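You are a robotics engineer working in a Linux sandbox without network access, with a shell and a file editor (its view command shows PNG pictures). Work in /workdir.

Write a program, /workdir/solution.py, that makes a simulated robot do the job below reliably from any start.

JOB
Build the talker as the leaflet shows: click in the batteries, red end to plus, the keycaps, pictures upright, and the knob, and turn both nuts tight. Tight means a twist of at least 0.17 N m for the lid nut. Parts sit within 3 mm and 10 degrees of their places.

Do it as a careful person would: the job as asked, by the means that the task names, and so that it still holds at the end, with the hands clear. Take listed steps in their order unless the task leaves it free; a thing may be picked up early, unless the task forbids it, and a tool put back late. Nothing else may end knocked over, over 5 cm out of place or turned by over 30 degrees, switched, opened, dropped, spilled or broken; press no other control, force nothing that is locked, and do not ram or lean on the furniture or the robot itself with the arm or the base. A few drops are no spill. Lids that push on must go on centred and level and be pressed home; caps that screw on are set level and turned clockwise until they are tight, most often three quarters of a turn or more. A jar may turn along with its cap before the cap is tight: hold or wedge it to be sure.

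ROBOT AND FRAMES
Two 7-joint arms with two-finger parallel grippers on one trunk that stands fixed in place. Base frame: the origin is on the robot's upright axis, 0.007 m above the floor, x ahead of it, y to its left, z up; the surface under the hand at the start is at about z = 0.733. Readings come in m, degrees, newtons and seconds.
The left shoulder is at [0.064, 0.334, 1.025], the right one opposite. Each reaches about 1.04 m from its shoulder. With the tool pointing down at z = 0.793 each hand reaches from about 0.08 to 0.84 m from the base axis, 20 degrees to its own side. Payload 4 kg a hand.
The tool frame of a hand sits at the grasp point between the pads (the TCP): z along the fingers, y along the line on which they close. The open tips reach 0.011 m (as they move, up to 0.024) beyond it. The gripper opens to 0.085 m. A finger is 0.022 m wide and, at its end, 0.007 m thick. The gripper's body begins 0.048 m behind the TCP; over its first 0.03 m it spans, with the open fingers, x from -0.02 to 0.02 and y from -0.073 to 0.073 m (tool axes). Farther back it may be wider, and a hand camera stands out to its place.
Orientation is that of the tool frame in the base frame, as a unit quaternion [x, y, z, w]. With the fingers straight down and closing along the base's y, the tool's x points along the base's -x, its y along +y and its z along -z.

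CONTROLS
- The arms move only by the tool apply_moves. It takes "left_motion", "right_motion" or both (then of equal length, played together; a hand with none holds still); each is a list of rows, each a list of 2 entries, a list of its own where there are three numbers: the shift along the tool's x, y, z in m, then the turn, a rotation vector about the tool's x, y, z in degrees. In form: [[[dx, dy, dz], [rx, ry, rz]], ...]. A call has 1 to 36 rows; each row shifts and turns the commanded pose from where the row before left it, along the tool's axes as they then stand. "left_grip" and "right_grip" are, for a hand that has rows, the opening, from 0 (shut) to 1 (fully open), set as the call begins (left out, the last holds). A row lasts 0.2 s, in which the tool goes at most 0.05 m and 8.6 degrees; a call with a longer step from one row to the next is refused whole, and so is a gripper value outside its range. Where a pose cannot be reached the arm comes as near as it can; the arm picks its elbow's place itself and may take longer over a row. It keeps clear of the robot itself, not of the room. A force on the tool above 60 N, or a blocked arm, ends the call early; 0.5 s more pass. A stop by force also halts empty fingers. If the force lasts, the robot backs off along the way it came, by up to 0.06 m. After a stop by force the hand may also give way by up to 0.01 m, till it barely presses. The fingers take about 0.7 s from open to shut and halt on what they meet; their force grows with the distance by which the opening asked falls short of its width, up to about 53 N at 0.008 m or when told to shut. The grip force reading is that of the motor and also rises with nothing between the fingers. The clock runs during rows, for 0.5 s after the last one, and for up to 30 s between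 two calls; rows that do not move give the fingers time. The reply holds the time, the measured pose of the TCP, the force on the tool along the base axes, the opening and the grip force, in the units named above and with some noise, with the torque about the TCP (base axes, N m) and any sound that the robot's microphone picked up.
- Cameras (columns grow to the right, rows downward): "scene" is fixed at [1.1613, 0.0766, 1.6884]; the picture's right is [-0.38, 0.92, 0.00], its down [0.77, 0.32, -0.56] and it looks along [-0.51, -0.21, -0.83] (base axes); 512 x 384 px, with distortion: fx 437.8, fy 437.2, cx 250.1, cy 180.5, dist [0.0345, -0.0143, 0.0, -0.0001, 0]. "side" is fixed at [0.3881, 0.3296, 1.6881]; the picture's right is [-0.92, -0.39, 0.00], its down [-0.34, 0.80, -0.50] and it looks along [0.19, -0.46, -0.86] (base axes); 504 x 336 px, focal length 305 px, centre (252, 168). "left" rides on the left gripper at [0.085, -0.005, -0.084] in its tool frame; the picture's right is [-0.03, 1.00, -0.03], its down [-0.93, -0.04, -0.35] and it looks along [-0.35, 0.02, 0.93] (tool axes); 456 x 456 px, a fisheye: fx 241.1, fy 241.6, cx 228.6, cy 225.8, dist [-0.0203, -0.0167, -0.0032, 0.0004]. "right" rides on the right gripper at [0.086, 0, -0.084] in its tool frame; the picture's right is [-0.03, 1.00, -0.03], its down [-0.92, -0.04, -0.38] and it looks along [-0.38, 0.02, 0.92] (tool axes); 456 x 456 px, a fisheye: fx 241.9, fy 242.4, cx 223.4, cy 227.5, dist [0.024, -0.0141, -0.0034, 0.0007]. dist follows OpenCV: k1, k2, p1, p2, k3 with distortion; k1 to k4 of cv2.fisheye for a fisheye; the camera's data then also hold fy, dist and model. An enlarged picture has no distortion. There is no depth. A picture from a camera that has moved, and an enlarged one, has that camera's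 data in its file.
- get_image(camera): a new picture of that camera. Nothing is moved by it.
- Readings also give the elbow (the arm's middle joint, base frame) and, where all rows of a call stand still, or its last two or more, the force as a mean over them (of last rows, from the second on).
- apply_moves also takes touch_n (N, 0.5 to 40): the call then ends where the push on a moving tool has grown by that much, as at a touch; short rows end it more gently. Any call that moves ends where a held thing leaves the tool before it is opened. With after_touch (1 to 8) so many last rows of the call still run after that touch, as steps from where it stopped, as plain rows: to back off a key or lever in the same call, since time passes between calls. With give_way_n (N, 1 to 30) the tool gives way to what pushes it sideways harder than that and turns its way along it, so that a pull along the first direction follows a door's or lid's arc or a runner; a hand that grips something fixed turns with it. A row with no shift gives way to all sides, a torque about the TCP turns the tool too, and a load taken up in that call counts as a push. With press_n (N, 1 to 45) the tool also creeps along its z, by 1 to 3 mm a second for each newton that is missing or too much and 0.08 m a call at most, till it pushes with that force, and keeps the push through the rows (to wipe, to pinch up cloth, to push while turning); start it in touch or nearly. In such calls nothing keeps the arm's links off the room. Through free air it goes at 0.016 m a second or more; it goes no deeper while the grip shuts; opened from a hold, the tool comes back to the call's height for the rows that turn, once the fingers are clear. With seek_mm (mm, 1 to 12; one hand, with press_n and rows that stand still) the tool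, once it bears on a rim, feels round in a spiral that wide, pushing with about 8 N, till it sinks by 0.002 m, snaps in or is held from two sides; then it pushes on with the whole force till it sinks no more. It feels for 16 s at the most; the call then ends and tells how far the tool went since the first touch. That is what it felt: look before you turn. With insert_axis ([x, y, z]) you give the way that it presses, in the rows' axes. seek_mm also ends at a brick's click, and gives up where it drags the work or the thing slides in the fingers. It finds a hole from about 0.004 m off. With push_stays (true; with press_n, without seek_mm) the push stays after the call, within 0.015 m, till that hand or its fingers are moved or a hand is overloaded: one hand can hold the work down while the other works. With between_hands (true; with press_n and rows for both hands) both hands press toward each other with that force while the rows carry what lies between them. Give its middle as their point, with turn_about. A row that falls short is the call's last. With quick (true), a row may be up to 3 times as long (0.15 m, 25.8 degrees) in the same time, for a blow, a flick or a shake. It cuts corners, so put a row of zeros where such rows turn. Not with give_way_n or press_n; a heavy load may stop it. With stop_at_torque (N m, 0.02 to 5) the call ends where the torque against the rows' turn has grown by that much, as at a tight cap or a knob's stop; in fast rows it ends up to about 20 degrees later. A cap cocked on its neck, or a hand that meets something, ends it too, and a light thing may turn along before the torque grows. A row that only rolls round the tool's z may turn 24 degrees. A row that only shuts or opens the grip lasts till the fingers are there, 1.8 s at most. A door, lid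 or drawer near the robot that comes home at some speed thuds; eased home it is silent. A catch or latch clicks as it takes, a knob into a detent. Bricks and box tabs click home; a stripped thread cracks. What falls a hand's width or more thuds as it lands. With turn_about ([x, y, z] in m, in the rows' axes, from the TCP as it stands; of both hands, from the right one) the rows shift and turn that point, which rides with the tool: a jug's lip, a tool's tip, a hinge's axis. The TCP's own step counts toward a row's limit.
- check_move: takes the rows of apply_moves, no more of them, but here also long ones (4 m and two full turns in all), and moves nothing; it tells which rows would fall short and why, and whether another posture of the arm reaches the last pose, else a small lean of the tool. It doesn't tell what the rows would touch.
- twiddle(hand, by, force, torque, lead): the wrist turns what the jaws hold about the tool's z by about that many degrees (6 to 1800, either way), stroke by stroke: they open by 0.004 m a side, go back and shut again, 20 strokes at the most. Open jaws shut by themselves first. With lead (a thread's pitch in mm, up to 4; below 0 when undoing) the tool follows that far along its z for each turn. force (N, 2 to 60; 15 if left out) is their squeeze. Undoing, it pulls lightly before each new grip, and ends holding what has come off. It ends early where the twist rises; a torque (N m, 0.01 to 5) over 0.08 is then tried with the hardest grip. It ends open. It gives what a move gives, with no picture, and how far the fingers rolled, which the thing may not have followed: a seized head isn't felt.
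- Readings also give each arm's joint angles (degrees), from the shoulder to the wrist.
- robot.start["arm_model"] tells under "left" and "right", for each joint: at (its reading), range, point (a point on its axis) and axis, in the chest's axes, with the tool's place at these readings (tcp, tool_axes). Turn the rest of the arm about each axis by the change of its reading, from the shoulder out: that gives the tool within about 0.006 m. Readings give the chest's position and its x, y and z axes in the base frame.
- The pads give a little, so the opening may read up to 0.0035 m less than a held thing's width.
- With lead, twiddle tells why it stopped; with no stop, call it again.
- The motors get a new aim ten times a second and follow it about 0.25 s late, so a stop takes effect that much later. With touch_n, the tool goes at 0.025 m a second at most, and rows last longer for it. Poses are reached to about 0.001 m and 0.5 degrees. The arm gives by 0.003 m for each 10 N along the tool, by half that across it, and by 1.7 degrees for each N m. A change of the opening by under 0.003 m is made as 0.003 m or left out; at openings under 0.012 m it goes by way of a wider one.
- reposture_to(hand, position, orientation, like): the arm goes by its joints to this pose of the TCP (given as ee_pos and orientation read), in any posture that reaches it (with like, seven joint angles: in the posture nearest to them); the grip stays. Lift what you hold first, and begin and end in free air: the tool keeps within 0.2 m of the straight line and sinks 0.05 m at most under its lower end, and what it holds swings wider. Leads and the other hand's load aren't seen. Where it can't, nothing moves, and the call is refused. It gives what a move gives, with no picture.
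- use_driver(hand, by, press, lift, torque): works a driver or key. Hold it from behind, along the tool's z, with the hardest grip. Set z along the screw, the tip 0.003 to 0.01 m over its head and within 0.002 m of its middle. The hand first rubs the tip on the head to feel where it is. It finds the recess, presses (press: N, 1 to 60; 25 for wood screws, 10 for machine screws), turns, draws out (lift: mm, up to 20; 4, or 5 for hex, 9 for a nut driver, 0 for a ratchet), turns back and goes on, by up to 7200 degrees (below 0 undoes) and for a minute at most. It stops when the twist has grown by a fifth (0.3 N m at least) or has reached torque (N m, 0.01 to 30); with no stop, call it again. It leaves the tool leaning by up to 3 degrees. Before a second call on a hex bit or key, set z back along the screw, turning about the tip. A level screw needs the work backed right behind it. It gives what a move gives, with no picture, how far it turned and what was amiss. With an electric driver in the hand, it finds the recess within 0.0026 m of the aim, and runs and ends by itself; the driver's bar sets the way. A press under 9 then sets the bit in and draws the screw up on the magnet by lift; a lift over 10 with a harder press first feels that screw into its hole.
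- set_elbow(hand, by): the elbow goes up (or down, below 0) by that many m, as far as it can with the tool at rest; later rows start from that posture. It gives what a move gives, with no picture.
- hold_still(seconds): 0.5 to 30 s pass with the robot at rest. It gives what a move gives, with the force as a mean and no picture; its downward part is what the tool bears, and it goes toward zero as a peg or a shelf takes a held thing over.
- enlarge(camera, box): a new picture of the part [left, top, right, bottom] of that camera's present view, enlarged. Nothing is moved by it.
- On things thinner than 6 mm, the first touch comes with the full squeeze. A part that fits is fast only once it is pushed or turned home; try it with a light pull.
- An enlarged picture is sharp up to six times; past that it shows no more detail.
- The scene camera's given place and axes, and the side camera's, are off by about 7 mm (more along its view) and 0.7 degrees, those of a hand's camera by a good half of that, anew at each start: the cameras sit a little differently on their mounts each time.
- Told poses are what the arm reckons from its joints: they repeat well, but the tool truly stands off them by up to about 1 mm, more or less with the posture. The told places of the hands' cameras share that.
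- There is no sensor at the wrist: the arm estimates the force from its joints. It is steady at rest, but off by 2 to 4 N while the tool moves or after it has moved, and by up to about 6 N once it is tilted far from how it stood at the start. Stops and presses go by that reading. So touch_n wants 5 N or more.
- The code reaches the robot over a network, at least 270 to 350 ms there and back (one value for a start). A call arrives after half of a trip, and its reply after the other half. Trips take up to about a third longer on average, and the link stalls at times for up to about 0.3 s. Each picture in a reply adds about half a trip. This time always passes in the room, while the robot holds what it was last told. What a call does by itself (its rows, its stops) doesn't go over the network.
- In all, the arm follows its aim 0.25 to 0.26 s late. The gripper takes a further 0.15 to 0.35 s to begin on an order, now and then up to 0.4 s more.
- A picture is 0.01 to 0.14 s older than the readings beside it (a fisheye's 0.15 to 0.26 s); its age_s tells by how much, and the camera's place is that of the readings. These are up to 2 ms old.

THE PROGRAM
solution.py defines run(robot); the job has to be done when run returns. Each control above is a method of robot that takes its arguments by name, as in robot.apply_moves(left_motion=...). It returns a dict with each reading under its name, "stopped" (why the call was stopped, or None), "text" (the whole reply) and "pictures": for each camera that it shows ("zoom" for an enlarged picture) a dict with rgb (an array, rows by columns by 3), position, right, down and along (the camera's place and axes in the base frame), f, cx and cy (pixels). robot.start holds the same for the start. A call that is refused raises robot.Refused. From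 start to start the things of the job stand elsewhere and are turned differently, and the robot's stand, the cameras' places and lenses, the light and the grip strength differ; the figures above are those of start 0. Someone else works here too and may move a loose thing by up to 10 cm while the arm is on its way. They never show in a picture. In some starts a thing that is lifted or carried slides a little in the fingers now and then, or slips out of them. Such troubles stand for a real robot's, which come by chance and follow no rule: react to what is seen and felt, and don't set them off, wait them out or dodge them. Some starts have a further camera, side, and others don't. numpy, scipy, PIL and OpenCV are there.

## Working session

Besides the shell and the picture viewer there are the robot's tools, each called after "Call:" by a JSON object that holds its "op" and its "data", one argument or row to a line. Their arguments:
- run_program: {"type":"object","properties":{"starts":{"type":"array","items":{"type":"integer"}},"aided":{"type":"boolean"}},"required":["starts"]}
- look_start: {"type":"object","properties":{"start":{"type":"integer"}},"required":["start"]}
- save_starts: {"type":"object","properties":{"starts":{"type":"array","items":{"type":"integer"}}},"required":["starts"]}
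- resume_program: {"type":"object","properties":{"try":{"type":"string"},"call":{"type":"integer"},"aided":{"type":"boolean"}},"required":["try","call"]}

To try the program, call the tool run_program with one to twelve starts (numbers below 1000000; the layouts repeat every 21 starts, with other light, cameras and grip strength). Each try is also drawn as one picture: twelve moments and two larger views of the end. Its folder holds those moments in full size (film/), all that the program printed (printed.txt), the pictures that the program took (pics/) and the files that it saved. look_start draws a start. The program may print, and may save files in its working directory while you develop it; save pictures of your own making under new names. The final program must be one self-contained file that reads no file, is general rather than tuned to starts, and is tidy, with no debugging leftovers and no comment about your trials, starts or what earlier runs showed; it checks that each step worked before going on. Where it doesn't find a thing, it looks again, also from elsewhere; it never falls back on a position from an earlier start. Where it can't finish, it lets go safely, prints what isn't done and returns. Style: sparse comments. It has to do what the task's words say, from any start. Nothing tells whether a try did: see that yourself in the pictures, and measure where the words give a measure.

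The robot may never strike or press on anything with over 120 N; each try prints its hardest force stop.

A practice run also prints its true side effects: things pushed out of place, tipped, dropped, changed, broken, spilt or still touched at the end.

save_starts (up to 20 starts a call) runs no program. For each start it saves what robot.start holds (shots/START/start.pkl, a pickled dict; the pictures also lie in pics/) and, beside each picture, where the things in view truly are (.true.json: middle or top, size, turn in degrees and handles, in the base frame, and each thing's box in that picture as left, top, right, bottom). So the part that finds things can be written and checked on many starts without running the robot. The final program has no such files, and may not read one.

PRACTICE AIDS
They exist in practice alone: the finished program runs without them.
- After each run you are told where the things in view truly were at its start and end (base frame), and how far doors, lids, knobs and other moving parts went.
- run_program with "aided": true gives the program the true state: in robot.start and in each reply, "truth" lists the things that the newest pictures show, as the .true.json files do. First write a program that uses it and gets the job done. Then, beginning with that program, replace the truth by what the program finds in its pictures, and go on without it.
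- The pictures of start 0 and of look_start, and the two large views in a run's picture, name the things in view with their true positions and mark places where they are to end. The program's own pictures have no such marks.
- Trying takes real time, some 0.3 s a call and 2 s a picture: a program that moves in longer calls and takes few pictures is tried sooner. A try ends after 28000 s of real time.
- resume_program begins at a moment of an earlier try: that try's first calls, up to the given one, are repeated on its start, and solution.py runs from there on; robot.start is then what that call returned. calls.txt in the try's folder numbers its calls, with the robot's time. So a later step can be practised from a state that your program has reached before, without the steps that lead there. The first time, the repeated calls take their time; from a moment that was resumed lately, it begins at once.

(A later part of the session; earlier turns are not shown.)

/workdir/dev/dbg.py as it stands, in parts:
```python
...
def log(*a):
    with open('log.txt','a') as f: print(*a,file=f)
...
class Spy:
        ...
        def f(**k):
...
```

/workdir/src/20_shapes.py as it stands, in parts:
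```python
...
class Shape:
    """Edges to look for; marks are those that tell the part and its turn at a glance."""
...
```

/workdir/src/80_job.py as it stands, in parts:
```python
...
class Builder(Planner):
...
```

```bash
cd /workdir; cat src/60_bench.py src/70_plan.py
```

```text
# ---------------------------------------------------------------- what lies where

STATIONS = [((510, -300, 1170), (510, 210, 1170)), ((460, -470, 1120), (440, 60, 1120)),
            ((620, -170, 1090), (620, 260, 1090))]


def arch(values):
    """The lowest profile that rises once and falls once, a step ahead of the values."""
    values = ndimage.maximum_filter1d(np.maximum(values, 0.0), 3)
    return np.minimum(np.maximum.accumulate(values), np.maximum.accumulate(values[::-1])[::-1])


class Bench:
    """Keeps track of the things on the table and moves the hands clear of them."""

    def __init__(self, robot):
        self.arms = [Arm(robot, 'right'), Arm(robot, 'left')]
        self.case, self.loose = empty_case(), parts_in_order()
        self.height = 740.0
        self.clutter = np.zeros((0, 3))
        self.ground = self.airspace = self.first_yaw = None

    def obstacles(self, *but):
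        return np.vstack([self.clutter] + [part.tops for part in (self.case, *self.loose)
                                           if part.pose is not None and part not in but])

    def travel(self, arm, target, width=None, margin=None):
        for other in self.arms:
            if other is not arm and apart(other.pose, other.parked) > 20:
                self.park(other)
        if arm.is_twisted() and not arm.load:
            self.park(arm)
        arm.go(*self.route(arm, target, width or 0, margin or (12 if arm.load else 30)), width=width)

    def park(self, arm):
        arm.move(*self.route(arm, arm.parked, 0, 40), rest=0)
        if arm.is_twisted() or abs(arm.joints[2]) > 30:
            arm.reposture(arm.parked)

    def route(self, arm, target, width, margin):
        """A way over low things, drawn toward the shoulder where it meets tall ones."""
        tops = self.obstacles(arm.load and arm.load.part)
        bodies = [(np.eye(4), grown(hand_boxes(max(arm.width, width)), 5))]
        if arm.load:
            bodies.append((arm.held, grown(arm.load.part.shape.solids, (8, 8, 0))))

        def lift(pose):
            return max(overlap(pose @ offset, boxes, tops) for offset, boxes in bodies) + margin

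        def pull(pose):
            return next((by for by in range(0, 200, 20) if lift(arm.drawn_in(pose, by)) < 80), 0)

        steps = [arm.pose, *arm.steps(arm.pose, target, 170)]
        pulls = arch([pull(pose) for pose in steps])
        if pulls.any():
            steps = [arm.pose, *map(arm.drawn_in, steps, pulls), target]
        return [*map(raised, steps, arch([min(lift(pose), 80) for pose in steps])), target]

    def calibrate(self):
        """Looks at the case from several sides to learn how the cameras sit and how high the table is."""
        for arm, station in zip(self.arms, STATIONS[0]):
            arm.reposture(tool(station, 0, 22))
        views = [arm.look(np.array([700, 0.5 * arm.pose[1, 3], self.height]), 400) for arm in self.arms]
        for stations in STATIONS:
            share, self.case.pose = best_of(view.gauge(CASE, view.hunt(CASE, self.height)[1], 24)
                                            for view in views)
            if share > CONFIRMED:
                break
            views = self.scans(stations)
        else:
            raise Trouble('the case is not to be seen')
        self.height = np.mean([self.calibrate_arm(arm) for arm in self.arms[::-1]])

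    def calibrate_arm(self, arm):
        for _ in range(3):
            sightings = []
            for turn, tilt, distance in ((0, 15, 380), (60, 42, 300), (75, 8, 280), (-70, 8, 280)):
                middle = self.case.pose[:3, 3]
                pose = arm.viewpoint(middle, distance, arm.heading(middle) + arm.sign * turn, tilt)
                while norm(wrist_of(pose) - arm.shoulder) > 690:
                    pose = arm.drawn_in(pose, 10)
                self.travel(arm, pose, OPEN)
                view = arm.look(middle, 165)
                share, pose = view.gauge(CASE, view.locate(CASE, self.case.pose, 105, 12)[1],
                                         4 if sightings else 24)
                if share > CONFIRMED:
                    sightings.append((view, pose))
                    self.case.pose = levelled(pose, pose[2, 3])
            if len(sightings) == 4:
                mount_error, pose, discord = fit_mount(sightings, CASE)
                if discord < 2:
                    arm.mount_error, self.case.pose = mount_error, pose
                    return pose[2, 3]
        raise Trouble(f'the {arm.side} camera gives no steady view of the case')

    def scans(self, stations):
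        views = []
        for arm, station in zip(self.arms, stations):
            self.travel(arm, tool(station, 0, 22), 0)
            views.append(arm.scan())
        return views

    def survey(self):
        missing = [self.case, *self.loose]
        for stations in STATIONS:
            views = self.scans(stations)
            missing = self.identify(missing, views)
            if not missing:
                break
        else:
            raise Trouble('not to be seen: ' + ', '.join(part.name for part in missing))
        if self.ground is None:
            outline = np.vstack([moved(part.pose, part.shape.footprint) for part in (self.case, *self.loose)])
            self.ground, self.first_yaw = Area(outline), yaw_of(self.case.pose)
            self.airspace = Area(np.vstack([outline, *(arm.shoulder for arm in self.arms)]))
        self.map_clutter(views)

    def identify(self, wanted, views):
        """Finds parts, first where they lay, then anywhere; gives those that are still missing."""
        def screen(part):
            for view in views:
                view.screens.append((part.pose, grown([part.shape.bounds], 4)))

        def spotted(part, find):
            fits = []
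            for view in views:
                share, pose = find(view)
                if share > FOUND:
                    fits.append((share - apart(pose, view.pose) / 1500, pose))
                    if fits[-1][0] > 0.6:
                        break
            if fits:
                part.pose = levelled(best_of(fits)[1], self.height + part.shape.rest)
                screen(part)
            return bool(fits)

        for part in (self.case, *self.loose):
            if part not in wanted:
                screen(part)
        wanted = [part for part in sorted(wanted, key=lambda part: not part.shape.big)
                  if part.pose is None or not spotted(part, lambda view: view.locate(part.shape, part.pose, 8, 8))]
        return [part for part in wanted
                if not spotted(part, lambda view: view.hunt(part.shape, self.height + part.shape.rest))]

    def map_clutter(self, views):
        """Takes sharp edges that belong to no part for other things, and long ones at the back for tall."""
        x, y = np.mgrid[340:1100:2, -850:850:2]
        places = np.dstack([x, y, np.full(x.shape, self.height)])
        edges, blank = np.zeros((2, *x.shape), bool)
        for view in views:
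            patch, clear = view.flatten(places, view.image)
            sharp = norm(cv2.GaussianBlur(patch, (0, 0), 0.7) - cv2.GaussianBlur(patch, (0, 0), 1.6), axis=2) > 5
            edges |= clear & sharp
            blank |= ndimage.binary_erosion(clear & ~sharp, iterations=2)
        for part in (self.case, *self.loose):
            outline = Area(moved(part.pose, part.shape.footprint), 26 if part.shape.big else 10)
            edges[edges] = outline.depth(places[edges]) < 0
        labels, _ = ndimage.label(ndimage.binary_dilation(edges, iterations=2))
        lengths = np.array([0] + [2 * norm(labels[box].shape) for box in ndimage.find_objects(labels)])
        length = lengths[labels] * edges
        behind = np.maximum.accumulate((length > 320) & ~blank & (x > 780)).cumsum(0)
        heights = ndimage.maximum_filter(np.where(behind, 25 + 4.5 * behind, 12 * (length > 45)), 3)
        tops = (places + heights[..., None] * UP)[::3, ::3][heights[::3, ::3] > 0]
        self.clutter = tops[self.ground.depth(tops) > -150]

    def sight(self, arm, part):
        """Takes a close look at a part on the table."""
        pose = arm.find(part, part.pose, LYING)
        yaw = yaw_of(part.pose if part.shape.round else pose)
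        part.pose = flat(*pose[:2, 3], self.height + part.shape.rest, yaw)
        return pose
# ---------------------------------------------------------------- choosing hands, grasps and places
# Holds are tables of costs, with a row for each arm and a column for each grasp of a part.

EASY, DETOUR, AWKWARD = 90, 150, 200


def kept(part, holds):
    """The cheapest of the holds that each hold can turn into without letting go."""
    if not part.shape.round:
        return holds
    by_spin = holds.reshape(*holds.shape[:-1], -1, len(TILTS))
    return np.tile(by_spin.min(-2), by_spin.shape[-2])


def least(holds):
    return holds.min((-2, -1))


class Planner(Bench):
    def efforts(self, part, poses):
        hands = raised(poses[..., None, :, :] @ np.array([grasp.pose for grasp in part.grasps]), 35)
        strains = [arm.strain(hands.reshape(-1, 4, 4), self.airspace).reshape(hands.shape[:-2])
                   + 3 * (240 - norm(hands[..., :2, 3] - other.parked[:2, 3], axis=-1)).clip(0)
                   for arm, other in itertools.permutations(self.arms)]
        return np.stack(strains, -2) + [abs(grasp.tilt) + 40 * (grasp.width > 45) for grasp in part.grasps]

    def holds(self, part, pose, *ignored, allowed=True):
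        costs = np.where(allowed, self.efforts(part, pose), np.inf)
        tops = self.obstacles(part, *ignored)
        tops = tops[norm(tops[:, :2] - pose[:2, 3], axis=1) < part.shape.radius + 180]
        for index in np.flatnonzero(costs.min(0) < np.inf):
            grasp = part.grasps[index]
            boxes = hand_boxes(grasp.width + 2 * PICK_GAP) + finger_boxes(grasp.width)
            depth = overlap(pose @ grasp.pose, grown(boxes, (2, 2, 0)), tops)
            if part is self.case:
                depth = max(depth, overlap(grasp.pose, hand_boxes(grasp.width + 2 * PICK_GAP), part.shape.tops))
            if depth > 0:
                costs[:, index] += AWKWARD + 10 * depth
        return costs

    def seat_holds(self, part, case_pose):
        return self.holds(part, case_pose @ part.seat, self.case, allowed=part.seatable)

    def choose(self, part, starts, ends):
        """The arm that is to move the part, and its grasps at the start and at the end."""
        side, first = np.unravel_index((starts + kept(part, ends)).argmin(), starts.shape)
        arm, grasp = self.arms[side], part.grasps[first]
        last = (kept(part, self.only(arm, part, grasp)) + ends)[side].argmin()
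        return arm, grasp, part.grasps[last]

    def only(self, arm, part, grasp):
        return np.where(np.outer([other is arm for other in self.arms],
                                 [other is grasp for other in part.grasps]), 0, np.inf)

    def free_places(self, part, lane):
        shape = part.shape
        crowd = KDTree(self.obstacles(part)[:, :2])
        cover = lattice(*shape.bounds * (1, 1, 0), 20) * (0.8 if shape.round else 1)
        spots = lattice((380, -800, 0), (900, 800, 0), 20)
        spots = spots[self.ground.depth(spots) > shape.size[1] / 2 - 40]
        for turn in [0] if shape.round else range(0, 360, 30):
            pose = flat(0, 0, self.height + shape.rest, yaw_of(self.case.pose) + turn)
            points = spots[:, None] + moved(pose, cover)
            room = crowd.query(points[..., :2], distance_upper_bound=40)[0].min(1)
            if lane:
                room = np.minimum(room, 8 - lane.depth(points).max(1))
            free = (room > (15 if shape.big else 26)) & (self.ground.depth(points).min(1) > -40)
            yield from (frame(spot) @ pose for spot in spots[free])

    def stopover(self, part, picks, case_pose, lane=None):
        """Where to set a part down so that it is then easy to take to its seat, and the holds there."""
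        picks, seats = kept(part, picks), kept(part, self.seat_holds(part, case_pose))

        def cost(holds, places):
            way = sum(norm(places[..., :2, 3] - end[:2, 3], axis=-1) for end in (part.pose, case_pose))
            onward = np.minimum(least(holds + seats), 2 * (AWKWARD + least(holds)))
            return least(picks + holds) + onward + way / 10

        places = np.array(list(self.free_places(part, lane)))
        hopes = [hope for first in range(0, len(places), 400) for batch in [places[first:first + 400]]
                 for hope in cost(self.efforts(part, batch), batch)]
        best, lowest = None, np.inf
        for index in np.argsort(hopes)[:80]:
            if hopes[index] + 20 < lowest:
                holds = self.holds(part, places[index])
                if cost(holds, places[index]) < lowest:
                    best, lowest = (places[index], holds), cost(holds, places[index])
        if best is None:
            raise Trouble(f'there is no room to set the {part.name} down')
        return best

    def lanes(self):
        """Places that the case can slide to, each with its lane and the parts that lie in that."""
        start = self.case.pose
        for x, y, turn in itertools.product(range(-220, 61, 20), range(-210, 211, 30), range(-24, 25, 12)):
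            place = flat(start[0, 3] + x, start[1, 3] + y, self.height, self.first_yaw + turn)
            if self.ground.depth(moved(place, CASE.footprint)).min() > -40:
                lane = Area(np.vstack([moved(start, 0.98 * CASE.footprint), moved(place, 1.1 * CASE.footprint)]))
                if (lane.depth(self.clutter) < 0).all():
                    yield place, lane, [part for part in self.loose if lane.depth(part.tops).max() > 0]

    def best_lane(self, part):
        """The slide that brings the part's seat within reach and leaves the least work for later."""
        lanes = list(self.lanes())
        places = np.array([place for place, _, _ in lanes]).reshape(-1, 4, 4)
        costs = np.array([norm(six_of(inv(self.case.pose) @ place) * (1, 1, 0, 0, 0, 4)) / 150
                          + sum(5 if other.shape.big else 1.5 for other in blockers)
                          for place, _, blockers in lanes])
        for other in self.loose:
            picks = self.holds(other, other.pose)
            seats = np.where(other.seatable, self.efforts(other, places @ other.seat), np.inf)
            indirect = least(kept(other, picks) + seats) >= least(picks) + least(seats) + DETOUR
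            costs += np.where(least(seats) < EASY, indirect + least(seats) / 400, np.inf if other is part else 1.7)
        grips = self.holds(self.case, self.case.pose)
        for index in np.argsort(costs)[:np.count_nonzero(costs < np.inf)]:
            place, _, blockers = lanes[index]
            if least(grips + self.holds(self.case, place, *blockers)) < least(grips) + DETOUR:
                return lanes[index]
        raise Trouble(f'the place of the {part.name} cannot be brought within reach')
```

```bash
cd /workdir; cat src/80_job.py; cat dev/dbg.py; cat dev/p1.py; cat build.py; cat dev/lg.sh
```

```text
# ---------------------------------------------------------------- the job

HOVER = 45
CLICK_FORCE = 42
TIGHT = 0.45  # N m; well above the twist asked for, as the reading is rough

Load = namedtuple('Load', 'part grasp')


class Builder(Planner):
    def take(self, arm, part, grasp):
        self.travel(arm, raised(part.pose @ grasp.pose, HOVER), grasp.width + 2 * PICK_GAP)
        self.sight(arm, part)
        hand = part.pose @ grasp.pose
        if arm.lower(raised(hand, HOVER - 8), hand) > 3:
            raise Trouble(f'the fingers met something above the {part.name}')
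        arm.grip(0)
        if not 0.5 * grasp.width < arm.width > grasp.width - 4 or arm.width > grasp.width + 3:
            raise Trouble(f'the fingers missed the {part.name}')
        arm.load, arm.held = Load(part, grasp), inv(arm.pose) @ part.pose

    def lift(self, arm, part, grasp):
        self.take(arm, part, grasp)
        arm.go(raised(arm.pose, 20), rest=0)

    def aim(self, arm, goal):
        """The tool pose that brings the held part to the goal."""
        shape, pose = arm.load.part.shape, arm.pose @ arm.held
        if shape.round:
            goal = flat(*goal[:3, 3], yaw_of(pose))
        if tilt_of(pose) < (1 if shape.big else 5):
            pose = levelled(pose, pose[2, 3])
        return goal @ inv(pose) @ arm.pose

    def set_down(self, arm, place, grasp, margin=None):
        part = arm.load.part
        self.travel(arm, raised(place @ grasp.pose, 25), margin=margin)
        with contextlib.suppress(Trouble):
            arm.find_load()
        hand = self.aim(arm, place)
        if arm.lower(raised(hand, 18), raised(hand, -0.5)) > 7:
            self.clutter = np.vstack([self.clutter, moved(place, part.shape.tops)])
            raise Trouble(f'something lies where the {part.name} was to be set down')
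        part.pose = place
        arm.let_go(PICK_GAP)

    def shift(self, part, case_pose, lane=None):
        picks = self.holds(part, part.pose)
        place, holds = self.stopover(part, picks, case_pose, lane)
        arm, first, last = self.choose(part, picks, holds)
        self.lift(arm, part, first)
        self.set_down(arm, place, last)

    def slide_case(self, part):
        case = self.case
        place, lane, blockers = self.best_lane(part)
        for other in blockers:
            self.shift(other, place, lane)
        arm, grasp, _ = self.choose(case, self.holds(case, case.pose), self.holds(case, place))
        self.take(arm, case, grasp)
        arm.load = None
        arm.move(place @ arm.held, speed=50, touch_n=15)
        case.pose = levelled(arm.pose @ arm.held, self.height)
        arm.let_go(PICK_GAP)
        self.sight(arm, case)

    def seat(self, arm, grasp):
        part = arm.load.part
        for _ in range(3):
            self.travel(arm, raised(self.case.pose @ part.seat @ grasp.pose, part.entry + 22))
            arm.find_load()
            hand = self.aim(arm, levelled(self.sight(arm, self.case) @ part.seat, self.height + part.seat[2, 3]))
            arm.go(raised(hand, part.entry + 18), raised(hand, part.entry), speed=60)
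            arm.clicked = False
            arm.lower(raised(hand, -2))
            if part.shape is not CELL and arm.pose[2, 3] > hand[2, 3] + 4:
                arm.press(10, seek_mm=3)
            if arm.pose[2, 3] < hand[2, 3] + (8 if part.shape is CELL else 4):
                if part.clicks:
                    arm.press(CLICK_FORCE)
                return
            arm.rise(25)
        raise Trouble(f'the {part.name} does not go into its place')

    def push_home(self, arm, part):
        top = moved(self.case.pose @ part.seat, (0, 0, part.shape.bounds[1, 2] + 5))
        hand = frame(top, arm.pose[:3, :3]) @ flat(z=-tip_depth(0))
        arm.grip(0)
        arm.go(raised(hand, 10), hand, speed=60)
        arm.press(CLICK_FORCE)
        arm.rise()

    def tighten(self, arm, part):
        """Runs the nut down; for the last bit a push holds the talker still on the table."""
        start = raised(arm.pose, self.height + 35 + tip_depth(24) - arm.pose[2, 3])
        arm.load = None
        for _ in range(45):
            if arm.twiddle(STROKE):
                arm.go(start, width=32, rest=0)
                arm.grip(0)
                if arm.width < 18:
                    break
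                reply = arm.play([STILL] * 3 + [[[0, 0, 0], [0, 0, 2.5]]] * 16, press_n=15, stop_at_torque=TIGHT)
                arm.let_go(4)
                if reply['stopped']:
                    return
                arm.go(raised(start, 20))
            arm.go(start, width=32, rest=0)
        raise Trouble('a nut does not get tight')

    def inspect(self, arm, part):
        """Checks that the part sits in its place, and from then on counts it as a piece of the case."""
        arm.grip(OPEN)
        case = self.sight(arm, self.case)
        pose = inv(case) @ arm.find(part, case @ part.seat, LOOSE if part.shape.big else SEATED)
        off = six_of(inv(part.seat) @ pose)
        if norm(off[:3]) > 2.5 or norm(off[3:5 if part.shape.round else 6]) > (1.5 if part.shape.big else 7):
            raise Trouble(f'the {part.name} does not sit right')
        self.loose.remove(part)
        pose = levelled(pose, part.seat[2, 3]) if part.shape.big else part.seat
        self.case.shape = self.case.shape.joined(part.shape, pose)
        if part.shape is BOARD:
            for other in self.loose[:len(KEYS)]:
                other.seat = pose @ inv(BOARD_SEAT) @ other.seat
        if part.shape is LID:
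            self.case.grasps = [grasp._replace(pose=pose @ grasp.pose) for grasp in part.grasps]

    def advance(self, part):
        """Does the next thing that it takes to get the part into its place."""
        picks, seats = self.holds(part, part.pose), self.seat_holds(part, self.case.pose)
        if least(seats) > DETOUR:
            self.slide_case(part)
        elif least(picks + kept(part, seats)) >= least(picks) + least(seats) + DETOUR:
            self.shift(part, self.case.pose)
        else:
            arm, first, last = self.choose(part, picks, seats)
            self.lift(arm, part, first)
            self.seat(arm, last)
            if part.shape is NUT:
                self.tighten(arm, part)
            else:
                arm.let_go(SEAT_GAP)
            if part.clicks and not arm.clicked:
                self.push_home(arm, part)
            self.inspect(arm, part)

    def share_out(self):
        """Of two like parts, gives each seat the one that is easier to bring there."""
        twins = self.loose[:2]
        if len(twins) == 2 and twins[0].shape is twins[1].shape:
            picks = [self.holds(part, part.pose) for part in twins]
            seats = [kept(part, self.seat_holds(part, self.case.pose)) for part in twins]
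            costs = least(np.array(picks)[:, None] + seats).clip(0, 2 * AWKWARD)
            if costs[::-1].trace() < costs.trace():
                twins[0].pose, twins[1].pose = twins[1].pose, twins[0].pose

    def clear_hands(self):
        for arm in self.arms:
            if arm.load:
                arm.grip(0)
            if arm.load and arm.width > 5:
                part, grasp = arm.load
                arm.rise(25)
                picks = self.only(arm, part, grasp)
                place, holds = self.stopover(part, picks, self.case.pose)
                self.set_down(arm, place, self.choose(part, picks, holds)[2], margin=30)
            elif arm.pose[2, 3] < self.height + 130:
                arm.let_go(SEAT_GAP)
            arm.load = None

    def build(self, refused):
        self.calibrate()
        self.survey()
        while self.loose:
            part, unsure = self.loose[0], False
            for _ in range(12):
                try:
                    if unsure:
                        self.clear_hands()
                        self.survey()
                        unsure = False
                    self.share_out()
                    self.advance(part)
                except (Trouble, refused) as trouble:
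                    print(f'Trying again: {trouble}')
                    unsure = True
                if part not in self.loose:
                    break
            else:
                raise Trouble(f'the {part.name} could not be fitted')


def run(robot):
    builder = Builder(robot)
    try:
        builder.build(robot.Refused)
        print('The talker is built.')
    except (Trouble, robot.Refused) as trouble:
        print(f'Giving up: {trouble}. Not fitted:', ', '.join(part.name for part in builder.loose))
        with contextlib.suppress(Trouble, robot.Refused):
            builder.clear_hands()
    for arm in builder.arms:
        builder.park(arm)
# ---- dev only
import pickle,time,re
np.set_printoptions(suppress=True,precision=2,linewidth=200)
def ps(T): return f"[{T[0,3]:.2f} {T[1,3]:.2f} {T[2,3]:.2f} yaw {yaw_of(T):.2f} tilt {min(tilt_of(T),180-tilt_of(T)):.2f}]"
def log(*a):
    with open('log.txt','a') as f: print(*a,file=f)
def shape_name(sh):
    for k,v in {**globals(),**KEYCAPS}.items():
        if v is sh: return k
    return 'other'
_T0=time.time();_N=[0];_Z=[0];_CALL=[0]
def overlay(v,shape,T,txt):
    im=v.rgb.copy()
    e=shape.seen_from(moved(inv(T),v.eye));P=moved(T,e[:,:3]);P=P[v.shows(P)]
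    for u in v.project(P): cv2.circle(im,(int(u[0]*16),int(u[1]*16)),12,(255,0,255),-1,cv2.LINE_AA,4)
    cv2.putText(im,txt,(4,16),0,.5,(255,255,0),1)
    return im
_locate=View.locate
def locate(self,shape,guess,reach,swing,slack=LYING):
    q,T=_locate(self,shape,guess,reach,swing,slack)
    if _QUIET[0] or self.size[0]>1000: return q,T
    _N[0]+=1;n=shape_name(shape)
    log(f'   fit{_N[0]} {n} q={q:.2f}',ps(T),'d',six_of(inv(guess)@T))
    cv2.imwrite(f'fit{_N[0]:03d}_{n}.jpg',overlay(self,shape,T,f'{_N[0]} {n} {q:.2f}')[...,::-1],[1,92])
    with open('fits.pkl','ab') as f: pickle.dump(dict(n=_N[0],shape=n,call=self.call,fix=inv(self.told)@self.pose,screens=self.screens,guess=guess,reach=reach,swing=swing,slack=slack,q=q,T=T),f)
    return q,T
View.locate=locate
_QUIET=[0];_hunt=View.hunt
def hunt(self,shape,*a):
    _QUIET[0]=1;q,T=_hunt(self,shape,*a);_QUIET[0]=0
    log(f'   hunt {shape_name(shape)} q={q:.2f}',ps(T));return q,T
View.hunt=hunt
_vinit=View.__init__
def vinit(self,picture,*a,**k):
    _vinit(self,picture,*a,**k);self.call=picture.get('call')
View.__init__=vinit
TRUTH={}
class Spy:
    def __init__(s,robot):
        s._r=robot;s.start=robot.start;s.Refused=robot.Refused;s.note(robot.start)
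    def note(s,o):
        if o.get('truth'):
            for n in {t['name'] for t in o['truth']}: TRUTH[n]=[t for t in o['truth'] if t['name']==n]
    def __getattr__(s,name):
        def f(**k):
            _CALL[0]+=1
            o=getattr(s._r,name)(**k);s.note(o)
            if name=='enlarge': o['pictures']['zoom']['call']=_Z[0];_Z[0]+=1
            h=k.get('hand') or ('left' if 'left_motion' in k else 'right')
            if h+'_ee_pos' in o:
                T=frame(np.array(o[h+'_ee_pos'])*1e3,Rotation.from_quat(o[h+'_orientation']).as_matrix())
                opt={a:(len(b) if 'motion' in a else b if isinstance(b,bool) else np.round(b,3).tolist()) for a,b in k.items() if a not in('hand','like','position','orientation')}
                ex={a:b for a,b in o.items() if not a.startswith(('left_','right_','chest','left joints','right joints')) and a not in('text','time_s','truth','pictures') and b}
                log(_CALL[0],o['time_s'],f'({time.time()-_T0:.0f})',name[:5],h[0],*[f'{a.split("_")[-1] if a.startswith(h) else a}={b}' for a,b in opt.items()],ps(T),'F',o[h+'_ft_force'],'M',o[h+'_wrist_torque'],'w',round(o[h+'_width']*1e3,1),o[h+'_finger_force'],'j3,7',o[h+'_joint angles'][2],o[h+'_joint angles'][6],*np.round(o[h+'_elbow'][:2],3),ex or '',[l for l in o['text'].split('\n') if ':' not in l and l.strip()] or '')
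            return o
        return f
def true_pose(t,z): return flat(t['centre'][0]*1e3,t['centre'][1]*1e3,z,t['yaw'])

_scan=Arm.scan;_S=[0]
def scan(self):
    v=_scan(self);_S[0]+=1
    cv2.imwrite(f'scan{_S[0]}.png',v.rgb[...,::-1])
    pickle.dump(dict(side=self.side,told=v.told,fix=self.mount_error,f=v.focal,c=v.centre+.5,screens=v.screens),open(f'scan{_S[0]}.pkl','wb'))
    log('scan',_S[0],f'({time.time()-_T0:.0f})')
    return v
Arm.scan=scan
# offline dry run of the planner on the true layouts
from load import *
from maps import things
import sys
class Dry(Builder):
    def note(s,t): s.out.append(t)
    def travel(s,arm,target,width=None,margin=None):
        for o in s.arms:
            if o is not arm: o.pose=o.parked
        r=s.route(arm,target,width or 0,12 if arm.load else 30)
        st=arm.strain(np.array(r),s.airspace);j=np.degrees(arm.posture(np.array(r)))
        span=norm(wrist_of(np.array(r))-arm.shoulder,axis=1).max()
        if j[5].min()<10 or span>726 or j[5].max()>115: s.note(f'!route(bend {j[5].min():.0f}..{j[5].max():.0f},span {span:.0f})')
        arm.pose=target
        if width: arm.width=min(width,85)
    def take(s,arm,part,grasp):
        s.travel(arm,raised(part.pose@grasp.pose,HOVER),grasp.width+12);arm.load,arm.held=Load(part,grasp),inv(grasp.pose);arm.width=grasp.width
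    def lift(s,arm,part,grasp): s.take(arm,part,grasp);arm.pose=raised(part.pose@grasp.pose,20)
    def choose(s,part,a,b):
        arm,g,h=super().choose(part,a,b);k=s.arms.index(arm);ix=lambda g:[x is g for x in part.grasps].index(True)
        s.note(f"{part.name[:4].strip()}:{arm.side[0].upper()}{g.tilt}{'w' if g.width>45 else ''}"+(f"({a[k,ix(g)]:.0f},{b[k,ix(h)]:.0f})" if max(a[k,ix(g)],b[k,ix(h)])>100 else ''))
        return arm,g,h
    def set_down(s,arm,place,grasp,margin=None):
        s.travel(arm,raised(place@grasp.pose,25));arm.load.part.pose=place;arm.load=None;s.out[-1]+=f'>[{place[0,3]:.0f},{place[1,3]:.0f}]';s.n+=1
    def slide_case(s,part):
        case=s.case;place,lane,blockers=s.best_lane(part)
        for o in blockers: s.shift(o,place,lane)
        arm,g,_=s.choose(case,s.holds(case,case.pose),s.holds(case,place));s.take(arm,case,g);arm.load=None
        s.note(f'SLIDE{(place-case.pose)[:2,3].round()}/{wrap(yaw_of(place)-yaw_of(case.pose)):.0f}');case.pose=place;arm.pose=raised(place@g.pose,45)
    def seat(s,arm,grasp):
        p=arm.load.part;s.travel(arm,raised(s.case.pose@p.seat@grasp.pose,p.entry+22));arm.load=None;arm.clicked=True
    def tighten(s,*a): pass
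    def sight(s,arm,part): return part.pose
Arm.let_go=Arm.grip=lambda *a:None
Arm.find=lambda s,part,guess,slack:guess
def setup(s):
    B=Dry(Dummy());B.out=[];B.n=0
    ds=glob.glob(f'../runs/*_start{s}/state.pkl')
    th=things(s) or [t for v in pickle.load(open(ds[-1],'rb'))['truth'].values() for t in v]
    B.height=th[0]['foot_top_z'][0]*1e3
    for p in [B.case,*B.loose]:
        c=[t for t in th if t['name']==NM.get(p.name,p.name)]
        if not c: B.loose.remove(p);continue
        th.remove(c[0]);p.pose=flat(c[0]['centre'][0]*1e3,c[0]['centre'][1]*1e3,B.height+p.shape.rest,c[0]['yaw'])
    o=np.vstack([moved(p.pose,p.shape.footprint) for p in [B.case,*B.loose]])
    B.ground=Area(o);B.airspace=Area(np.vstack([o,*(a.shoulder for a in B.arms)]));B.first_yaw=yaw_of(B.case.pose)
    B.clutter=np.vstack([B.clutter]+[moved(flat(t['centre'][0]*1e3,t['centre'][1]*1e3,B.height+12,t['yaw']),lattice((-41,-41,0),(41,41,0),6)) for t in th])
    for a in B.arms: a.pose=a.parked
    return B
if __name__=='__main__':
  for s in map(int,sys.argv[1:]):
    B=setup(s);t=time.time()
    try:
        for i in range(40):
            if not B.loose: break
            B.share_out();B.advance(B.loose[0])
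    except Trouble as e: B.note('TROUBLE '+str(e))
    print(s,f'{time.time()-t:.0f}s shifts {B.n}:',' '.join(B.out),flush=True)
import glob,sys
fs=sorted(glob.glob('/workdir/src/*.py'))+['/workdir/dev/'+f for f in sys.argv[1:]]
s='\n\n'.join(open(f).read().rstrip()+'\n' for f in fs)
compile(s,'solution.py','exec')
open('/workdir/solution.py','w').write(s);print(len(s.splitlines()),'lines')
#!/bin/bash
sed -e 's/ j3,7 [-0-9. ]*/ /' -e 's/apply r motion=//' -e 's/insert_axis=[^]]*]//' -e 's/  */ /g' /workdir/runs/$1_*/log.txt
```

```bash
cd /workdir/dev; cat load.py; (timeout 560 python3 p1.py 3 4 5 6 7 8 9 10 11 > /tmp/p1a.txt 2>&1 &  timeout 560 python3 p1.py 12 13 14 15 16 17 18 19 20 > /tmp/p1b.txt 2>&1; wait); cat /tmp/p1a.txt /tmp/p1b.txt
```

```text
import glob,os
_d=os.path.dirname(os.path.abspath(__file__))
for _f in sorted(glob.glob(_d+'/../src/*.py')): exec(compile(open(_f).read(),_f,'exec'))
import pickle,time
np.set_printoptions(suppress=True,precision=2,linewidth=200)
def save(f,im): cv2.imwrite(f,im[...,::-1])
def overlay(v,shape,T,s=1,txt=''):
    im=cv2.resize(v.rgb,None,fx=s,fy=s,interpolation=cv2.INTER_CUBIC)
    if shape is not None:
        e=shape.seen_from(moved(inv(T),v.eye));P=moved(T,e[:,:3]);P=P[v.shows(P)]
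        for u in (v.project(P)+.5)*s-.5: cv2.circle(im,(int(u[0]*16),int(u[1]*16)),14,(255,0,255),-1,cv2.LINE_AA,4)
    cv2.putText(im,txt,(4,16),0,.5,(255,255,0),1)
    return im
def sheet(ims,cols,f='/tmp/m.png'):
    H=max(i.shape[0] for i in ims);W=max(i.shape[1] for i in ims)
    M=np.zeros(((len(ims)+cols-1)//cols*H,min(cols,len(ims))*W,3),np.uint8)
    for k,i in enumerate(ims): M[k//cols*H:k//cols*H+i.shape[0],k%cols*W:k%cols*W+i.shape[1]]=i
    save(f,M)
def ps(T): return f"[{T[0,3]:.2f} {T[1,3]:.2f} {T[2,3]:.2f} yaw {yaw_of(T):.2f} tilt {tilt_of(T):.2f}]"
import json
SH={'CASE':CASE,'LID':LID,'BOARD':BOARD,'CELL':CELL,'SPEAKER':SPEAKER,'NUT':NUT,'KNOB':KNOB,**KEYCAPS}
def rundir(n): return glob.glob(f'/workdir/runs/{n:03d}_*')[0]
def picture(n,call,cam='zoom'):
    if n==10: call=[int(l.split()[0]) for l in open(rundir(n)+'/calls.txt') if 'enlarge' in l].index(call)
    b=sorted(glob.glob(f'{rundir(n)}/pics/*_{cam}.png'),key=lambda f:int(f.split('/')[-1].split('_')[0]))[call][:-4]
    p=json.load(open(b+'.json'));p['rgb']=cv2.imread(b+'.png')[...,::-1].copy();return p
def fits(n):
    out={}
    with open(rundir(n)+'/fits.pkl','rb') as f:
        while True:
            try: d=pickle.load(f)
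            except EOFError: return out
            d['run']=n;out[d['n']]=d
def view_of(d): return View(picture(d['run'],d['call']),d['fix'],d['screens'])
def scan_of(d,k):
    p=pickle.load(open(f'{d}/scan{k}.pkl','rb'));T=p['told']
    return View(dict(rgb=cv2.imread(f'{d}/scan{k}.png')[...,::-1].copy(),right=T[:3,0],down=T[:3,1],along=T[:3,2],position=T[:3,3]/1e3,f=p['f'],cx=p['c'][0],cy=p['c'][1]),p['fix'],p['screens'])
class Dummy:
    def __init__(s): s.start=pickle.load(open('/workdir/shots/0/start.pkl','rb'))
    def get_image(s,camera): return s.start
NM={'case':'talker case','lid':'talker lid','board':'switch board','nut':'lid nut','knob':'volume knob'}
def draw_map(B,txt='',k=0.4):
    im=np.full((int(780*k),int(1600*k),3),255,np.uint8)
    def put(P,c):
        u=((800-P[:,1])*k).astype(int);v=((1100-P[:,0])*k).astype(int);m=(u>=0)&(v>=0)&(u<im.shape[1])&(v<im.shape[0]);im[v[m],u[m]]=c
    put(B.clutter[B.clutter[:,2]>B.height+20],(255,150,150));put(B.clutter[B.clutter[:,2]<B.height+20],(0,0,0))
    for p in [B.case,*B.loose]: put(p.tops,(0,0,255))
    cv2.putText(im,txt,(4,16),0,.6,(0,0,0),1);im[-1]=0;im[:,-1]=0
    return im
3 2s shifts 1: batt:R50>[580,160] batt:L15 batt:R-8 spea:R36 boar:R15 more:L8 drin:R0 eat:L8 yes:R0 no k:L-8 help:R0 lid:L8w nut:L0 nut:R0 knob:R22
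4 5s shifts 2: batt:R0>[540,80] case:R0 SLIDE[-100.    0.]/-12 batt:R0 batt:R22w>[760,-160] batt:R8 spea:L8 boar:R-29 more:R0 drin:R8 eat:L15 yes:R0 no k:R0 help:R0 lid:L15w nut:L0 nut:R0 knob:L22
5 5s shifts 1: batt:L15 case:R0 SLIDE[-20. -30.]/-12 batt:R15>[660,-260] batt:R-15 spea:R22 boar:R15 more:R8 drin:L-8 eat:R0 yes:L0 no k:L0 help:L0 lid:L29 nut:L0 nut:R0 knob:R8
6 3s shifts 2: batt:R-15 batt:R8 spea:R29 boar:R0 more:R8 drin:R0 eat:R0 yes:L8 no k:R0 help:L-15 lid:L22>[660,100] lid:R8 nut:R8>[740,-360] nut:R0 nut:R0 knob:R0
7 8s shifts 4: case:L0 SLIDE[-20. -30.]/24 batt:L-15 batt:L15 spea:L8 boar:R0>[720,-160] boar:R15 more:L0 drin:L0 eat:L0 yes:L0 no k:L-15 help:R22>[620,-60] help:L0 lid:L29 nut:R0>[640,-40] nut:L0 nut:R0>[640,-40] nut:L0 knob:L15
8 6s shifts 1: case:L0 SLIDE[-40.   0.]/-12 batt:R15 batt:R8 spea:L-29 boar:R43>[820,-200] boar:R15 more:L0 drin:L0 eat:R0 yes:R-8 no k:R0 help:R0 lid:L15w nut:L0 nut:R0 knob:R0
9 3s shifts 3: batt:L0 batt:R0>[680,-120] batt:L15 spea:L8 boar:R29 more:L8 drin:L0 eat:L8 yes:R0>[560,-140] yes:L0 no k:L-8 help:L-8 lid:L0 nut:R0>[560,-140] nut:L0 nut:L0 knob:R22
10 6s shifts 2: batt:L-15 case:L0 SLIDE[-40.  30.]/0 batt:R0>[680,-80] batt:L15 spea:L29 boar:R8 more:L0 drin:R36>[540,60] drin:L0 eat:R-15 yes:R-15 no k:L-8 help:L0 lid:L8 nut:L0 nut:L0 knob:L15
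11 5s shifts 1: case:R0 SLIDE[-60.  60.]/12 batt:R15 batt:R-8 spea:R22 boar:R8 more:L0 drin:R0 eat:L8 yes:R0 no k:R0 help:R0 lid:L22w>[780,300] lid:L8 nut:R0 nut:R0 knob:L22
12 7s shifts 3: eat:R0>[500,20] case:R0 SLIDE[-40.  30.]/24 batt:R15>[480,-80] batt:L8 batt:R-15 spea:R15 boar:R29 more:L0 drin:R0 eat:R0 yes:R0 no k:L0 help:R0>[520,-80] help:L0 lid:L8 nut:R0 nut:R0 knob:L22
13 2s shifts 0: batt:R0 batt:R-15 spea:R8 boar:R0 more:R0 drin:R0 eat:R15 yes:R0 no k:R0 help:R0 lid:R22 nut:R0 nut:R0 knob:R0
14 3s shifts 2: batt:R-15 batt:R8 spea:R15 boar:R22 more:R-8 drin:R0 eat:L0>[660,0] eat:R0 yes:R0 no k:R0 help:R0 lid:R29 nut:R15>[740,-340] nut:R0 nut:R0 knob:R8
15 3s shifts 2: batt:R-15 batt:L-15 spea:L0 boar:L-22 more:L0 drin:R15 eat:R15 yes:R0>[540,-100] yes:L0 no k:L0 help:L15 lid:L0 nut:L0 nut:R22>[680,40] nut:L0 knob:L0
16 3s shifts 1: batt:R-8 batt:R0 spea:R8 boar:R22 more:R0 drin:R15 eat:R0 yes:L15 no k:R0 help:R0>[720,-360] help:R0 lid:R36 nut:R0 nut:R0 knob:R15
17 5s shifts 5: batt:L8 batt:R0>[660,-140] batt:L15 spea:L36 boar:R22 more:L0 drin:R0>[660,0] drin:L0 eat:L8 yes:L15 no k:L0 help:R0>[660,0] help:L0 lid:L8 nut:R0>[660,0] nut:L0 case:L8 SLIDE[-20.   0.]/-12 nut:R22>[660,20] nut:L0 knob:L15
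18 4s shifts 0: batt:R-15 batt:R-8 spea:R15 boar:R15 more:R-8 drin:R0 eat:R0 yes:L15 no k:R0 help:R0 lid:R29w case:R0 SLIDE[-20.   0.]/0 nut:R0 nut:R0 knob:R0
19 5s shifts 3: batt:R15 batt:R8 spea:L36 boar:R15>[780,-260] boar:R15 drin:R0>[560,-140] nut:L0>[540,160] case:L0 SLIDE[-140.   60.]/12 more:R8 drin:L0 eat:R0 yes:R15 no k:L15 help:R0 lid:L0 nut:L0 nut:R0 knob:L0
20 8s shifts 3: batt:R15(299,19) batt:R-8 spea:R22 boar:R15>[740,-340] boar:R15 case:R0 SLIDE[-60.  90.]/24 more:R0>[680,-140] more:L15 drin:R-15 eat:L0 yes:L15(139,27) no k:L0 help:L0 lid:L15w nut:L0>[620,260] case:R15 SLIDE[-60.  90.]/-12 nut:L0 nut:R0 knob:L0
```

View /workdir/start0/pics/000_scene.png

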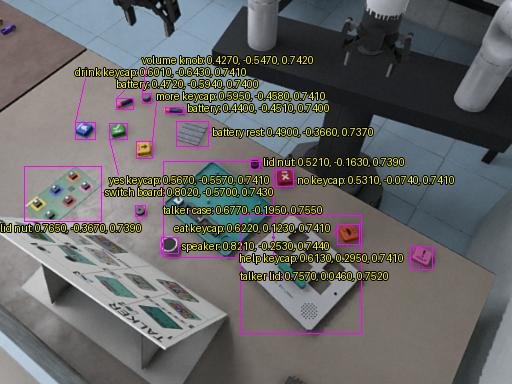

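```bash
cd /workdir; cat > dev/wrap.py <<'EOF'
# ---- dev only: run with logging
import builtins,traceback
def print(*a):
    builtins.print(*a);log('PRINT',*a)
for _n in ('take','set_down','slide_case','seat','push_home','tighten','inspect','clear_hands','survey','calibrate','right','shift'):
    if hasattr(Builder,_n):
        def _w(f,n=_n):
            def g(self,*a,**k):
                log('##',n,*[x.name if isinstance(x,Part) else x.side if isinstance(x,Arm) else f'spin{x.spin} tilt{x.tilt} w{x.width}' if isinstance(x,Grasp) else '' for x in a],f'call {_CALL[0]}')
                return f(self,*a,**k)
            return g
        setattr(Builder,_n,_w(getattr(Builder,_n)))
_advance=Builder.advance
def _adv(self,part):
    st={k:v for k,v in self.__dict__.items() if k!='arms'}
    def pk(p): return dict(pose=p.pose,seat=p.seat,name=p.name)
    st=dict(height=self.height,clutter=self.clutter,ground=self.ground.sides,airspace=self.airspace.sides,first_yaw=self.first_yaw,
            case=self.case.pose,loose=[pk(p) for p in self.loose],fitted=list(_FITTED),mounts=[a.mount_error for a in self.arms])
    pickle.dump(st,open(f'state_{_CALL[0]:04d}.pkl','wb'))
    log(f'#### advance {part.name} call {_CALL[0]}')
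    return _advance(self,part)
Builder.advance=_adv
_FITTED=[];_joined=Shape.joined
def _j(self,other,pose):
    _FITTED.append(pose);return _joined(self,other,pose)
Shape.joined=_j
_run=run
def run(robot):
    try: _run(Spy(robot))
    except Exception: print(traceback.format_exc())
EOF
python3 build.py dbg.py wrap.py
```

```text
1496 lines
```

Call:
{"op": "run_program", "data": {
  "starts": [0],
  "aided": true
}}

```text
start 0: the program crashed; ended at 1 s after 2 calls; force stops 0; side effects: none; picture: runs/024_start0/film.png
truly, at the start (base frame, m): talker case middle [0.677, -0.195, 0.755], turned -108.0 degrees; speaker middle [0.821, -0.253, 0.744], turned 25.0 degrees; switch board middle [0.802, -0.57, 0.743], turned 164.0 degrees; talker lid middle [0.757, 0.046, 0.752], turned -113.0 degrees; battery middle [0.472, -0.594, 0.74], turned -32.0 degrees; battery middle [0.44, -0.451, 0.74], turned -73.0 degrees; more keycap middle [0.595, -0.458, 0.741], turned 34.0 degrees; drink keycap middle [0.601, -0.643, 0.741], turned -3.0 degrees; eat keycap middle [0.622, 0.123, 0.741], turned -138.0 degrees; yes keycap middle [0.567, -0.557, 0.741], turned 134.0 degrees; no keycap middle [0.531, -0.074, 0.741], turned -60.0 degrees; help keycap middle [0.613, 0.295, 0.741], turned 82.0 degrees; lid nut middle [0.521, -0.163, 0.739], turned -37.0 degrees; lid nut middle [0.765, -0.367, 0.739], turned 1.0 degrees; volume knob middle [0.427, -0.547, 0.742], turned -79.0 degrees; battery rest middle [0.49, -0.366, 0.737], turned -86.0 degrees
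truly, at the end (base frame, m): talker case middle [0.677, -0.195, 0.755], turned -108.0 degrees; speaker middle [0.821, -0.253, 0.744], turned 25.0 degrees; switch board middle [0.802, -0.57, 0.743], turned 164.0 degrees; talker lid middle [0.757, 0.046, 0.752], turned -113.0 degrees; battery middle [0.472, -0.594, 0.74], turned -32.0 degrees; battery middle [0.44, -0.451, 0.74], turned -73.0 degrees; more keycap middle [0.595, -0.458, 0.741], turned 34.0 degrees; drink keycap middle [0.601, -0.643, 0.741], turned -3.0 degrees; eat keycap middle [0.622, 0.123, 0.741], turned -138.0 degrees; yes keycap middle [0.567, -0.557, 0.741], turned 134.0 degrees; no keycap middle [0.531, -0.074, 0.741], turned -60.0 degrees; help keycap middle [0.613, 0.295, 0.741], turned 82.0 degrees; lid nut middle [0.521, -0.163, 0.739], turned -37.0 degrees; lid nut middle [0.765, -0.367, 0.739], turned 1.0 degrees; volume knob middle [0.427, -0.547, 0.742], turned -79.0 degrees; battery rest middle [0.49, -0.366, 0.737], turned -86.0 degrees
in run
    builder.build(robot.Refused)
    ~~~~~~~~~~~~~^^^^^^^^^^^^^^^
  File "solution.py", line 1365, in build
    self.calibrate()
    ~~~~~~~~~~~~~~^^
  File "solution.py", line 1475, in g
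    log('##',n,*[x.name if isinstance(x,Part) else x.side if isinstance(x,Arm) else f'spin{x.spin} tilt{x.tilt} w{x.width}' if isinstance(x,Grasp) else '' for x in a],f'call {_CALL[0]}')
    ~~~^^^^^^^^^^^^^^^^^^^^^^^^^^^^^^^^^^^^^^^^^^^^^^^^^^^^^^^^^^^^^^^^^^^^^^^^^^^^^^^^^^^^^^^^^^^^^^^^^^^^^^^^^^^^^^^^^^^^^^^^^^^^^^^^^^^^^^^^^^^^^^^^^^^^^^^^^^^^^^^^^^^^^^^^^^^^^^^^^^^
  File "solution.py", line 1404, in log
    with open('log.txt','a') as f: print(*a,file=f)
                                   ~~~~~^^^^^^^^^^^
TypeError: print() got an unexpected keyword argument 'file'

Traceback (most recent call last):
  File "solution.py", line 1495, in run
    try: _run(Spy(robot))
         ~~~~^^^^^^^^^^^^
  File "solution.py", line 1389, in run
    builder.build(robot.Refused)
    ~~~~~~~~~~~~~^^^^^^^^^^^^^^^
  File "solution.py", line 1365, in build
    self.calibrate()
    ~~~~~~~~~~~~~~^^
  File "solution.py", line 1475, in g
    log('##',n,*[x.name if isinstance(x,Part) else x.side if isinstance(x,Arm) else f'spin{x.spin} tilt{x.tilt} w{x.width}' if isinstance(x,Grasp) else '' for x in a],f'call {_CALL[0]}')
    ~~~^^^^^^^^^^^^^^^^^^^^^^^^^^^^^^^^^^^^^^^^^^^^^^^^^^^^^^^^^^^^^^^^^^^^^^^^^^^^^^^^^^^^^^^^^^^^^^^^^^^^^^^^^^^^^^^^^^^^^^^^^^^^^^^^^^^^^^^^^^^^^^^^^^^^^^^^^^^^^^^^^^^^^^^^^^^^^^^^^^^
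  File "solution.py", line 1404, in log
    with open('log.txt','a') as f: print(*a,file=f)
                                   ~~~~~^^^^^^^^^^^
TypeError: print() got an unexpected keyword argument 'file'

During handling of the above exception, another exception occurred:

Traceback (most recent call last):
  File "solution.py", line 1496, in run
    except Exception: print(traceback.format_exc())
                      ~~~~~^^^^^^^^^^^^^^^^^^^^^^^^
  File "solution.py", line 1470, in print
    builtins.print(*a);log('PRINT',*a)
                       ~~~^^^^^^^^^^^^
  File "solution.py", line 1404, in log
    with open('log.txt','a') as f: print(*a,file=f)
                                   ~~~~~^^^^^^^^^^^
TypeError: print() got an unexpected keyword argument 'file'
```

```bash
cd /workdir; sed -i "s/as f: print(\*a,file=f)/as f: builtins.print(*a,file=f)/; s/^import pickle,time,re/import pickle,time,re,builtins/" dev/dbg.py; python3 build.py dbg.py wrap.py
```

```text
1496 lines
```

Call:
{"op": "run_program", "data": {
  "starts": [0],
  "aided": true
}}

```text
start 0: the program ran to its end; ended at 699 s after 488 calls; force stops 0; side effects: none; picture: runs/025_start0/film.png
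truly, at the start (base frame, m): talker case middle [0.677, -0.195, 0.755], turned -108.0 degrees; speaker middle [0.821, -0.253, 0.744], turned 25.0 degrees; switch board middle [0.802, -0.57, 0.743], turned 164.0 degrees; talker lid middle [0.757, 0.046, 0.752], turned -113.0 degrees; battery middle [0.472, -0.594, 0.74], turned -32.0 degrees; battery middle [0.44, -0.451, 0.74], turned -73.0 degrees; more keycap middle [0.595, -0.458, 0.741], turned 34.0 degrees; drink keycap middle [0.601, -0.643, 0.741], turned -3.0 degrees; eat keycap middle [0.622, 0.123, 0.741], turned -138.0 degrees; yes keycap middle [0.567, -0.557, 0.741], turned 134.0 degrees; no keycap middle [0.531, -0.074, 0.741], turned -60.0 degrees; help keycap middle [0.613, 0.295, 0.741], turned 82.0 degrees; lid nut middle [0.521, -0.163, 0.739], turned -37.0 degrees; lid nut middle [0.765, -0.367, 0.739], turned 1.0 degrees; volume knob middle [0.427, -0.547, 0.742], turned -79.0 degrees; battery rest middle [0.49, -0.366, 0.737], turned -86.0 degrees
truly, at the end (base frame, m): talker case middle [0.677, -0.195, 0.755], turned -108.0 degrees; speaker middle [0.821, -0.253, 0.744], turned 25.0 degrees; switch board middle [0.802, -0.57, 0.743], turned 164.0 degrees; talker lid middle [0.757, 0.046, 0.752], turned -113.0 degrees; battery middle [0.621, -0.341, 0.74], turned -168.0 degrees; battery middle [0.461, -0.441, 0.74], turned -17.0 degrees; more keycap middle [0.595, -0.458, 0.741], turned 34.0 degrees; drink keycap middle [0.601, -0.643, 0.741], turned -3.0 degrees; eat keycap middle [0.622, 0.123, 0.741], turned -138.0 degrees; yes keycap middle [0.567, -0.557, 0.741], turned 134.0 degrees; no keycap middle [0.531, -0.074, 0.741], turned -60.0 degrees; help keycap middle [0.613,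 0.295, 0.741], turned 82.0 degrees; lid nut middle [0.521, -0.163, 0.739], turned -37.0 degrees; lid nut middle [0.765, -0.367, 0.739], turned 1.0 degrees; volume knob middle [0.427, -0.547, 0.742], turned -79.0 degrees; battery rest middle [0.49, -0.366, 0.737], turned -86.0 degrees
Trying again: the battery is not where it was expected
Trying again: the battery is not where it was expected
Trying again: the battery is not where it was expected
Trying again: the battery is not where it was expected
Trying again: the battery is not where it was expected
Trying again: the battery is not where it was expected
Trying again: the battery is not where it was expected
Trying again: the battery is not where it was expected
Trying again: the battery is not where it was expected
Trying again: the battery is not where it was expected
Giving up: the battery could not be fitted. Not fitted: battery, battery, speaker, board, more keycap, drink keycap, eat keycap, yes keycap, no keycap, help keycap, lid, nut, nut, knob
```

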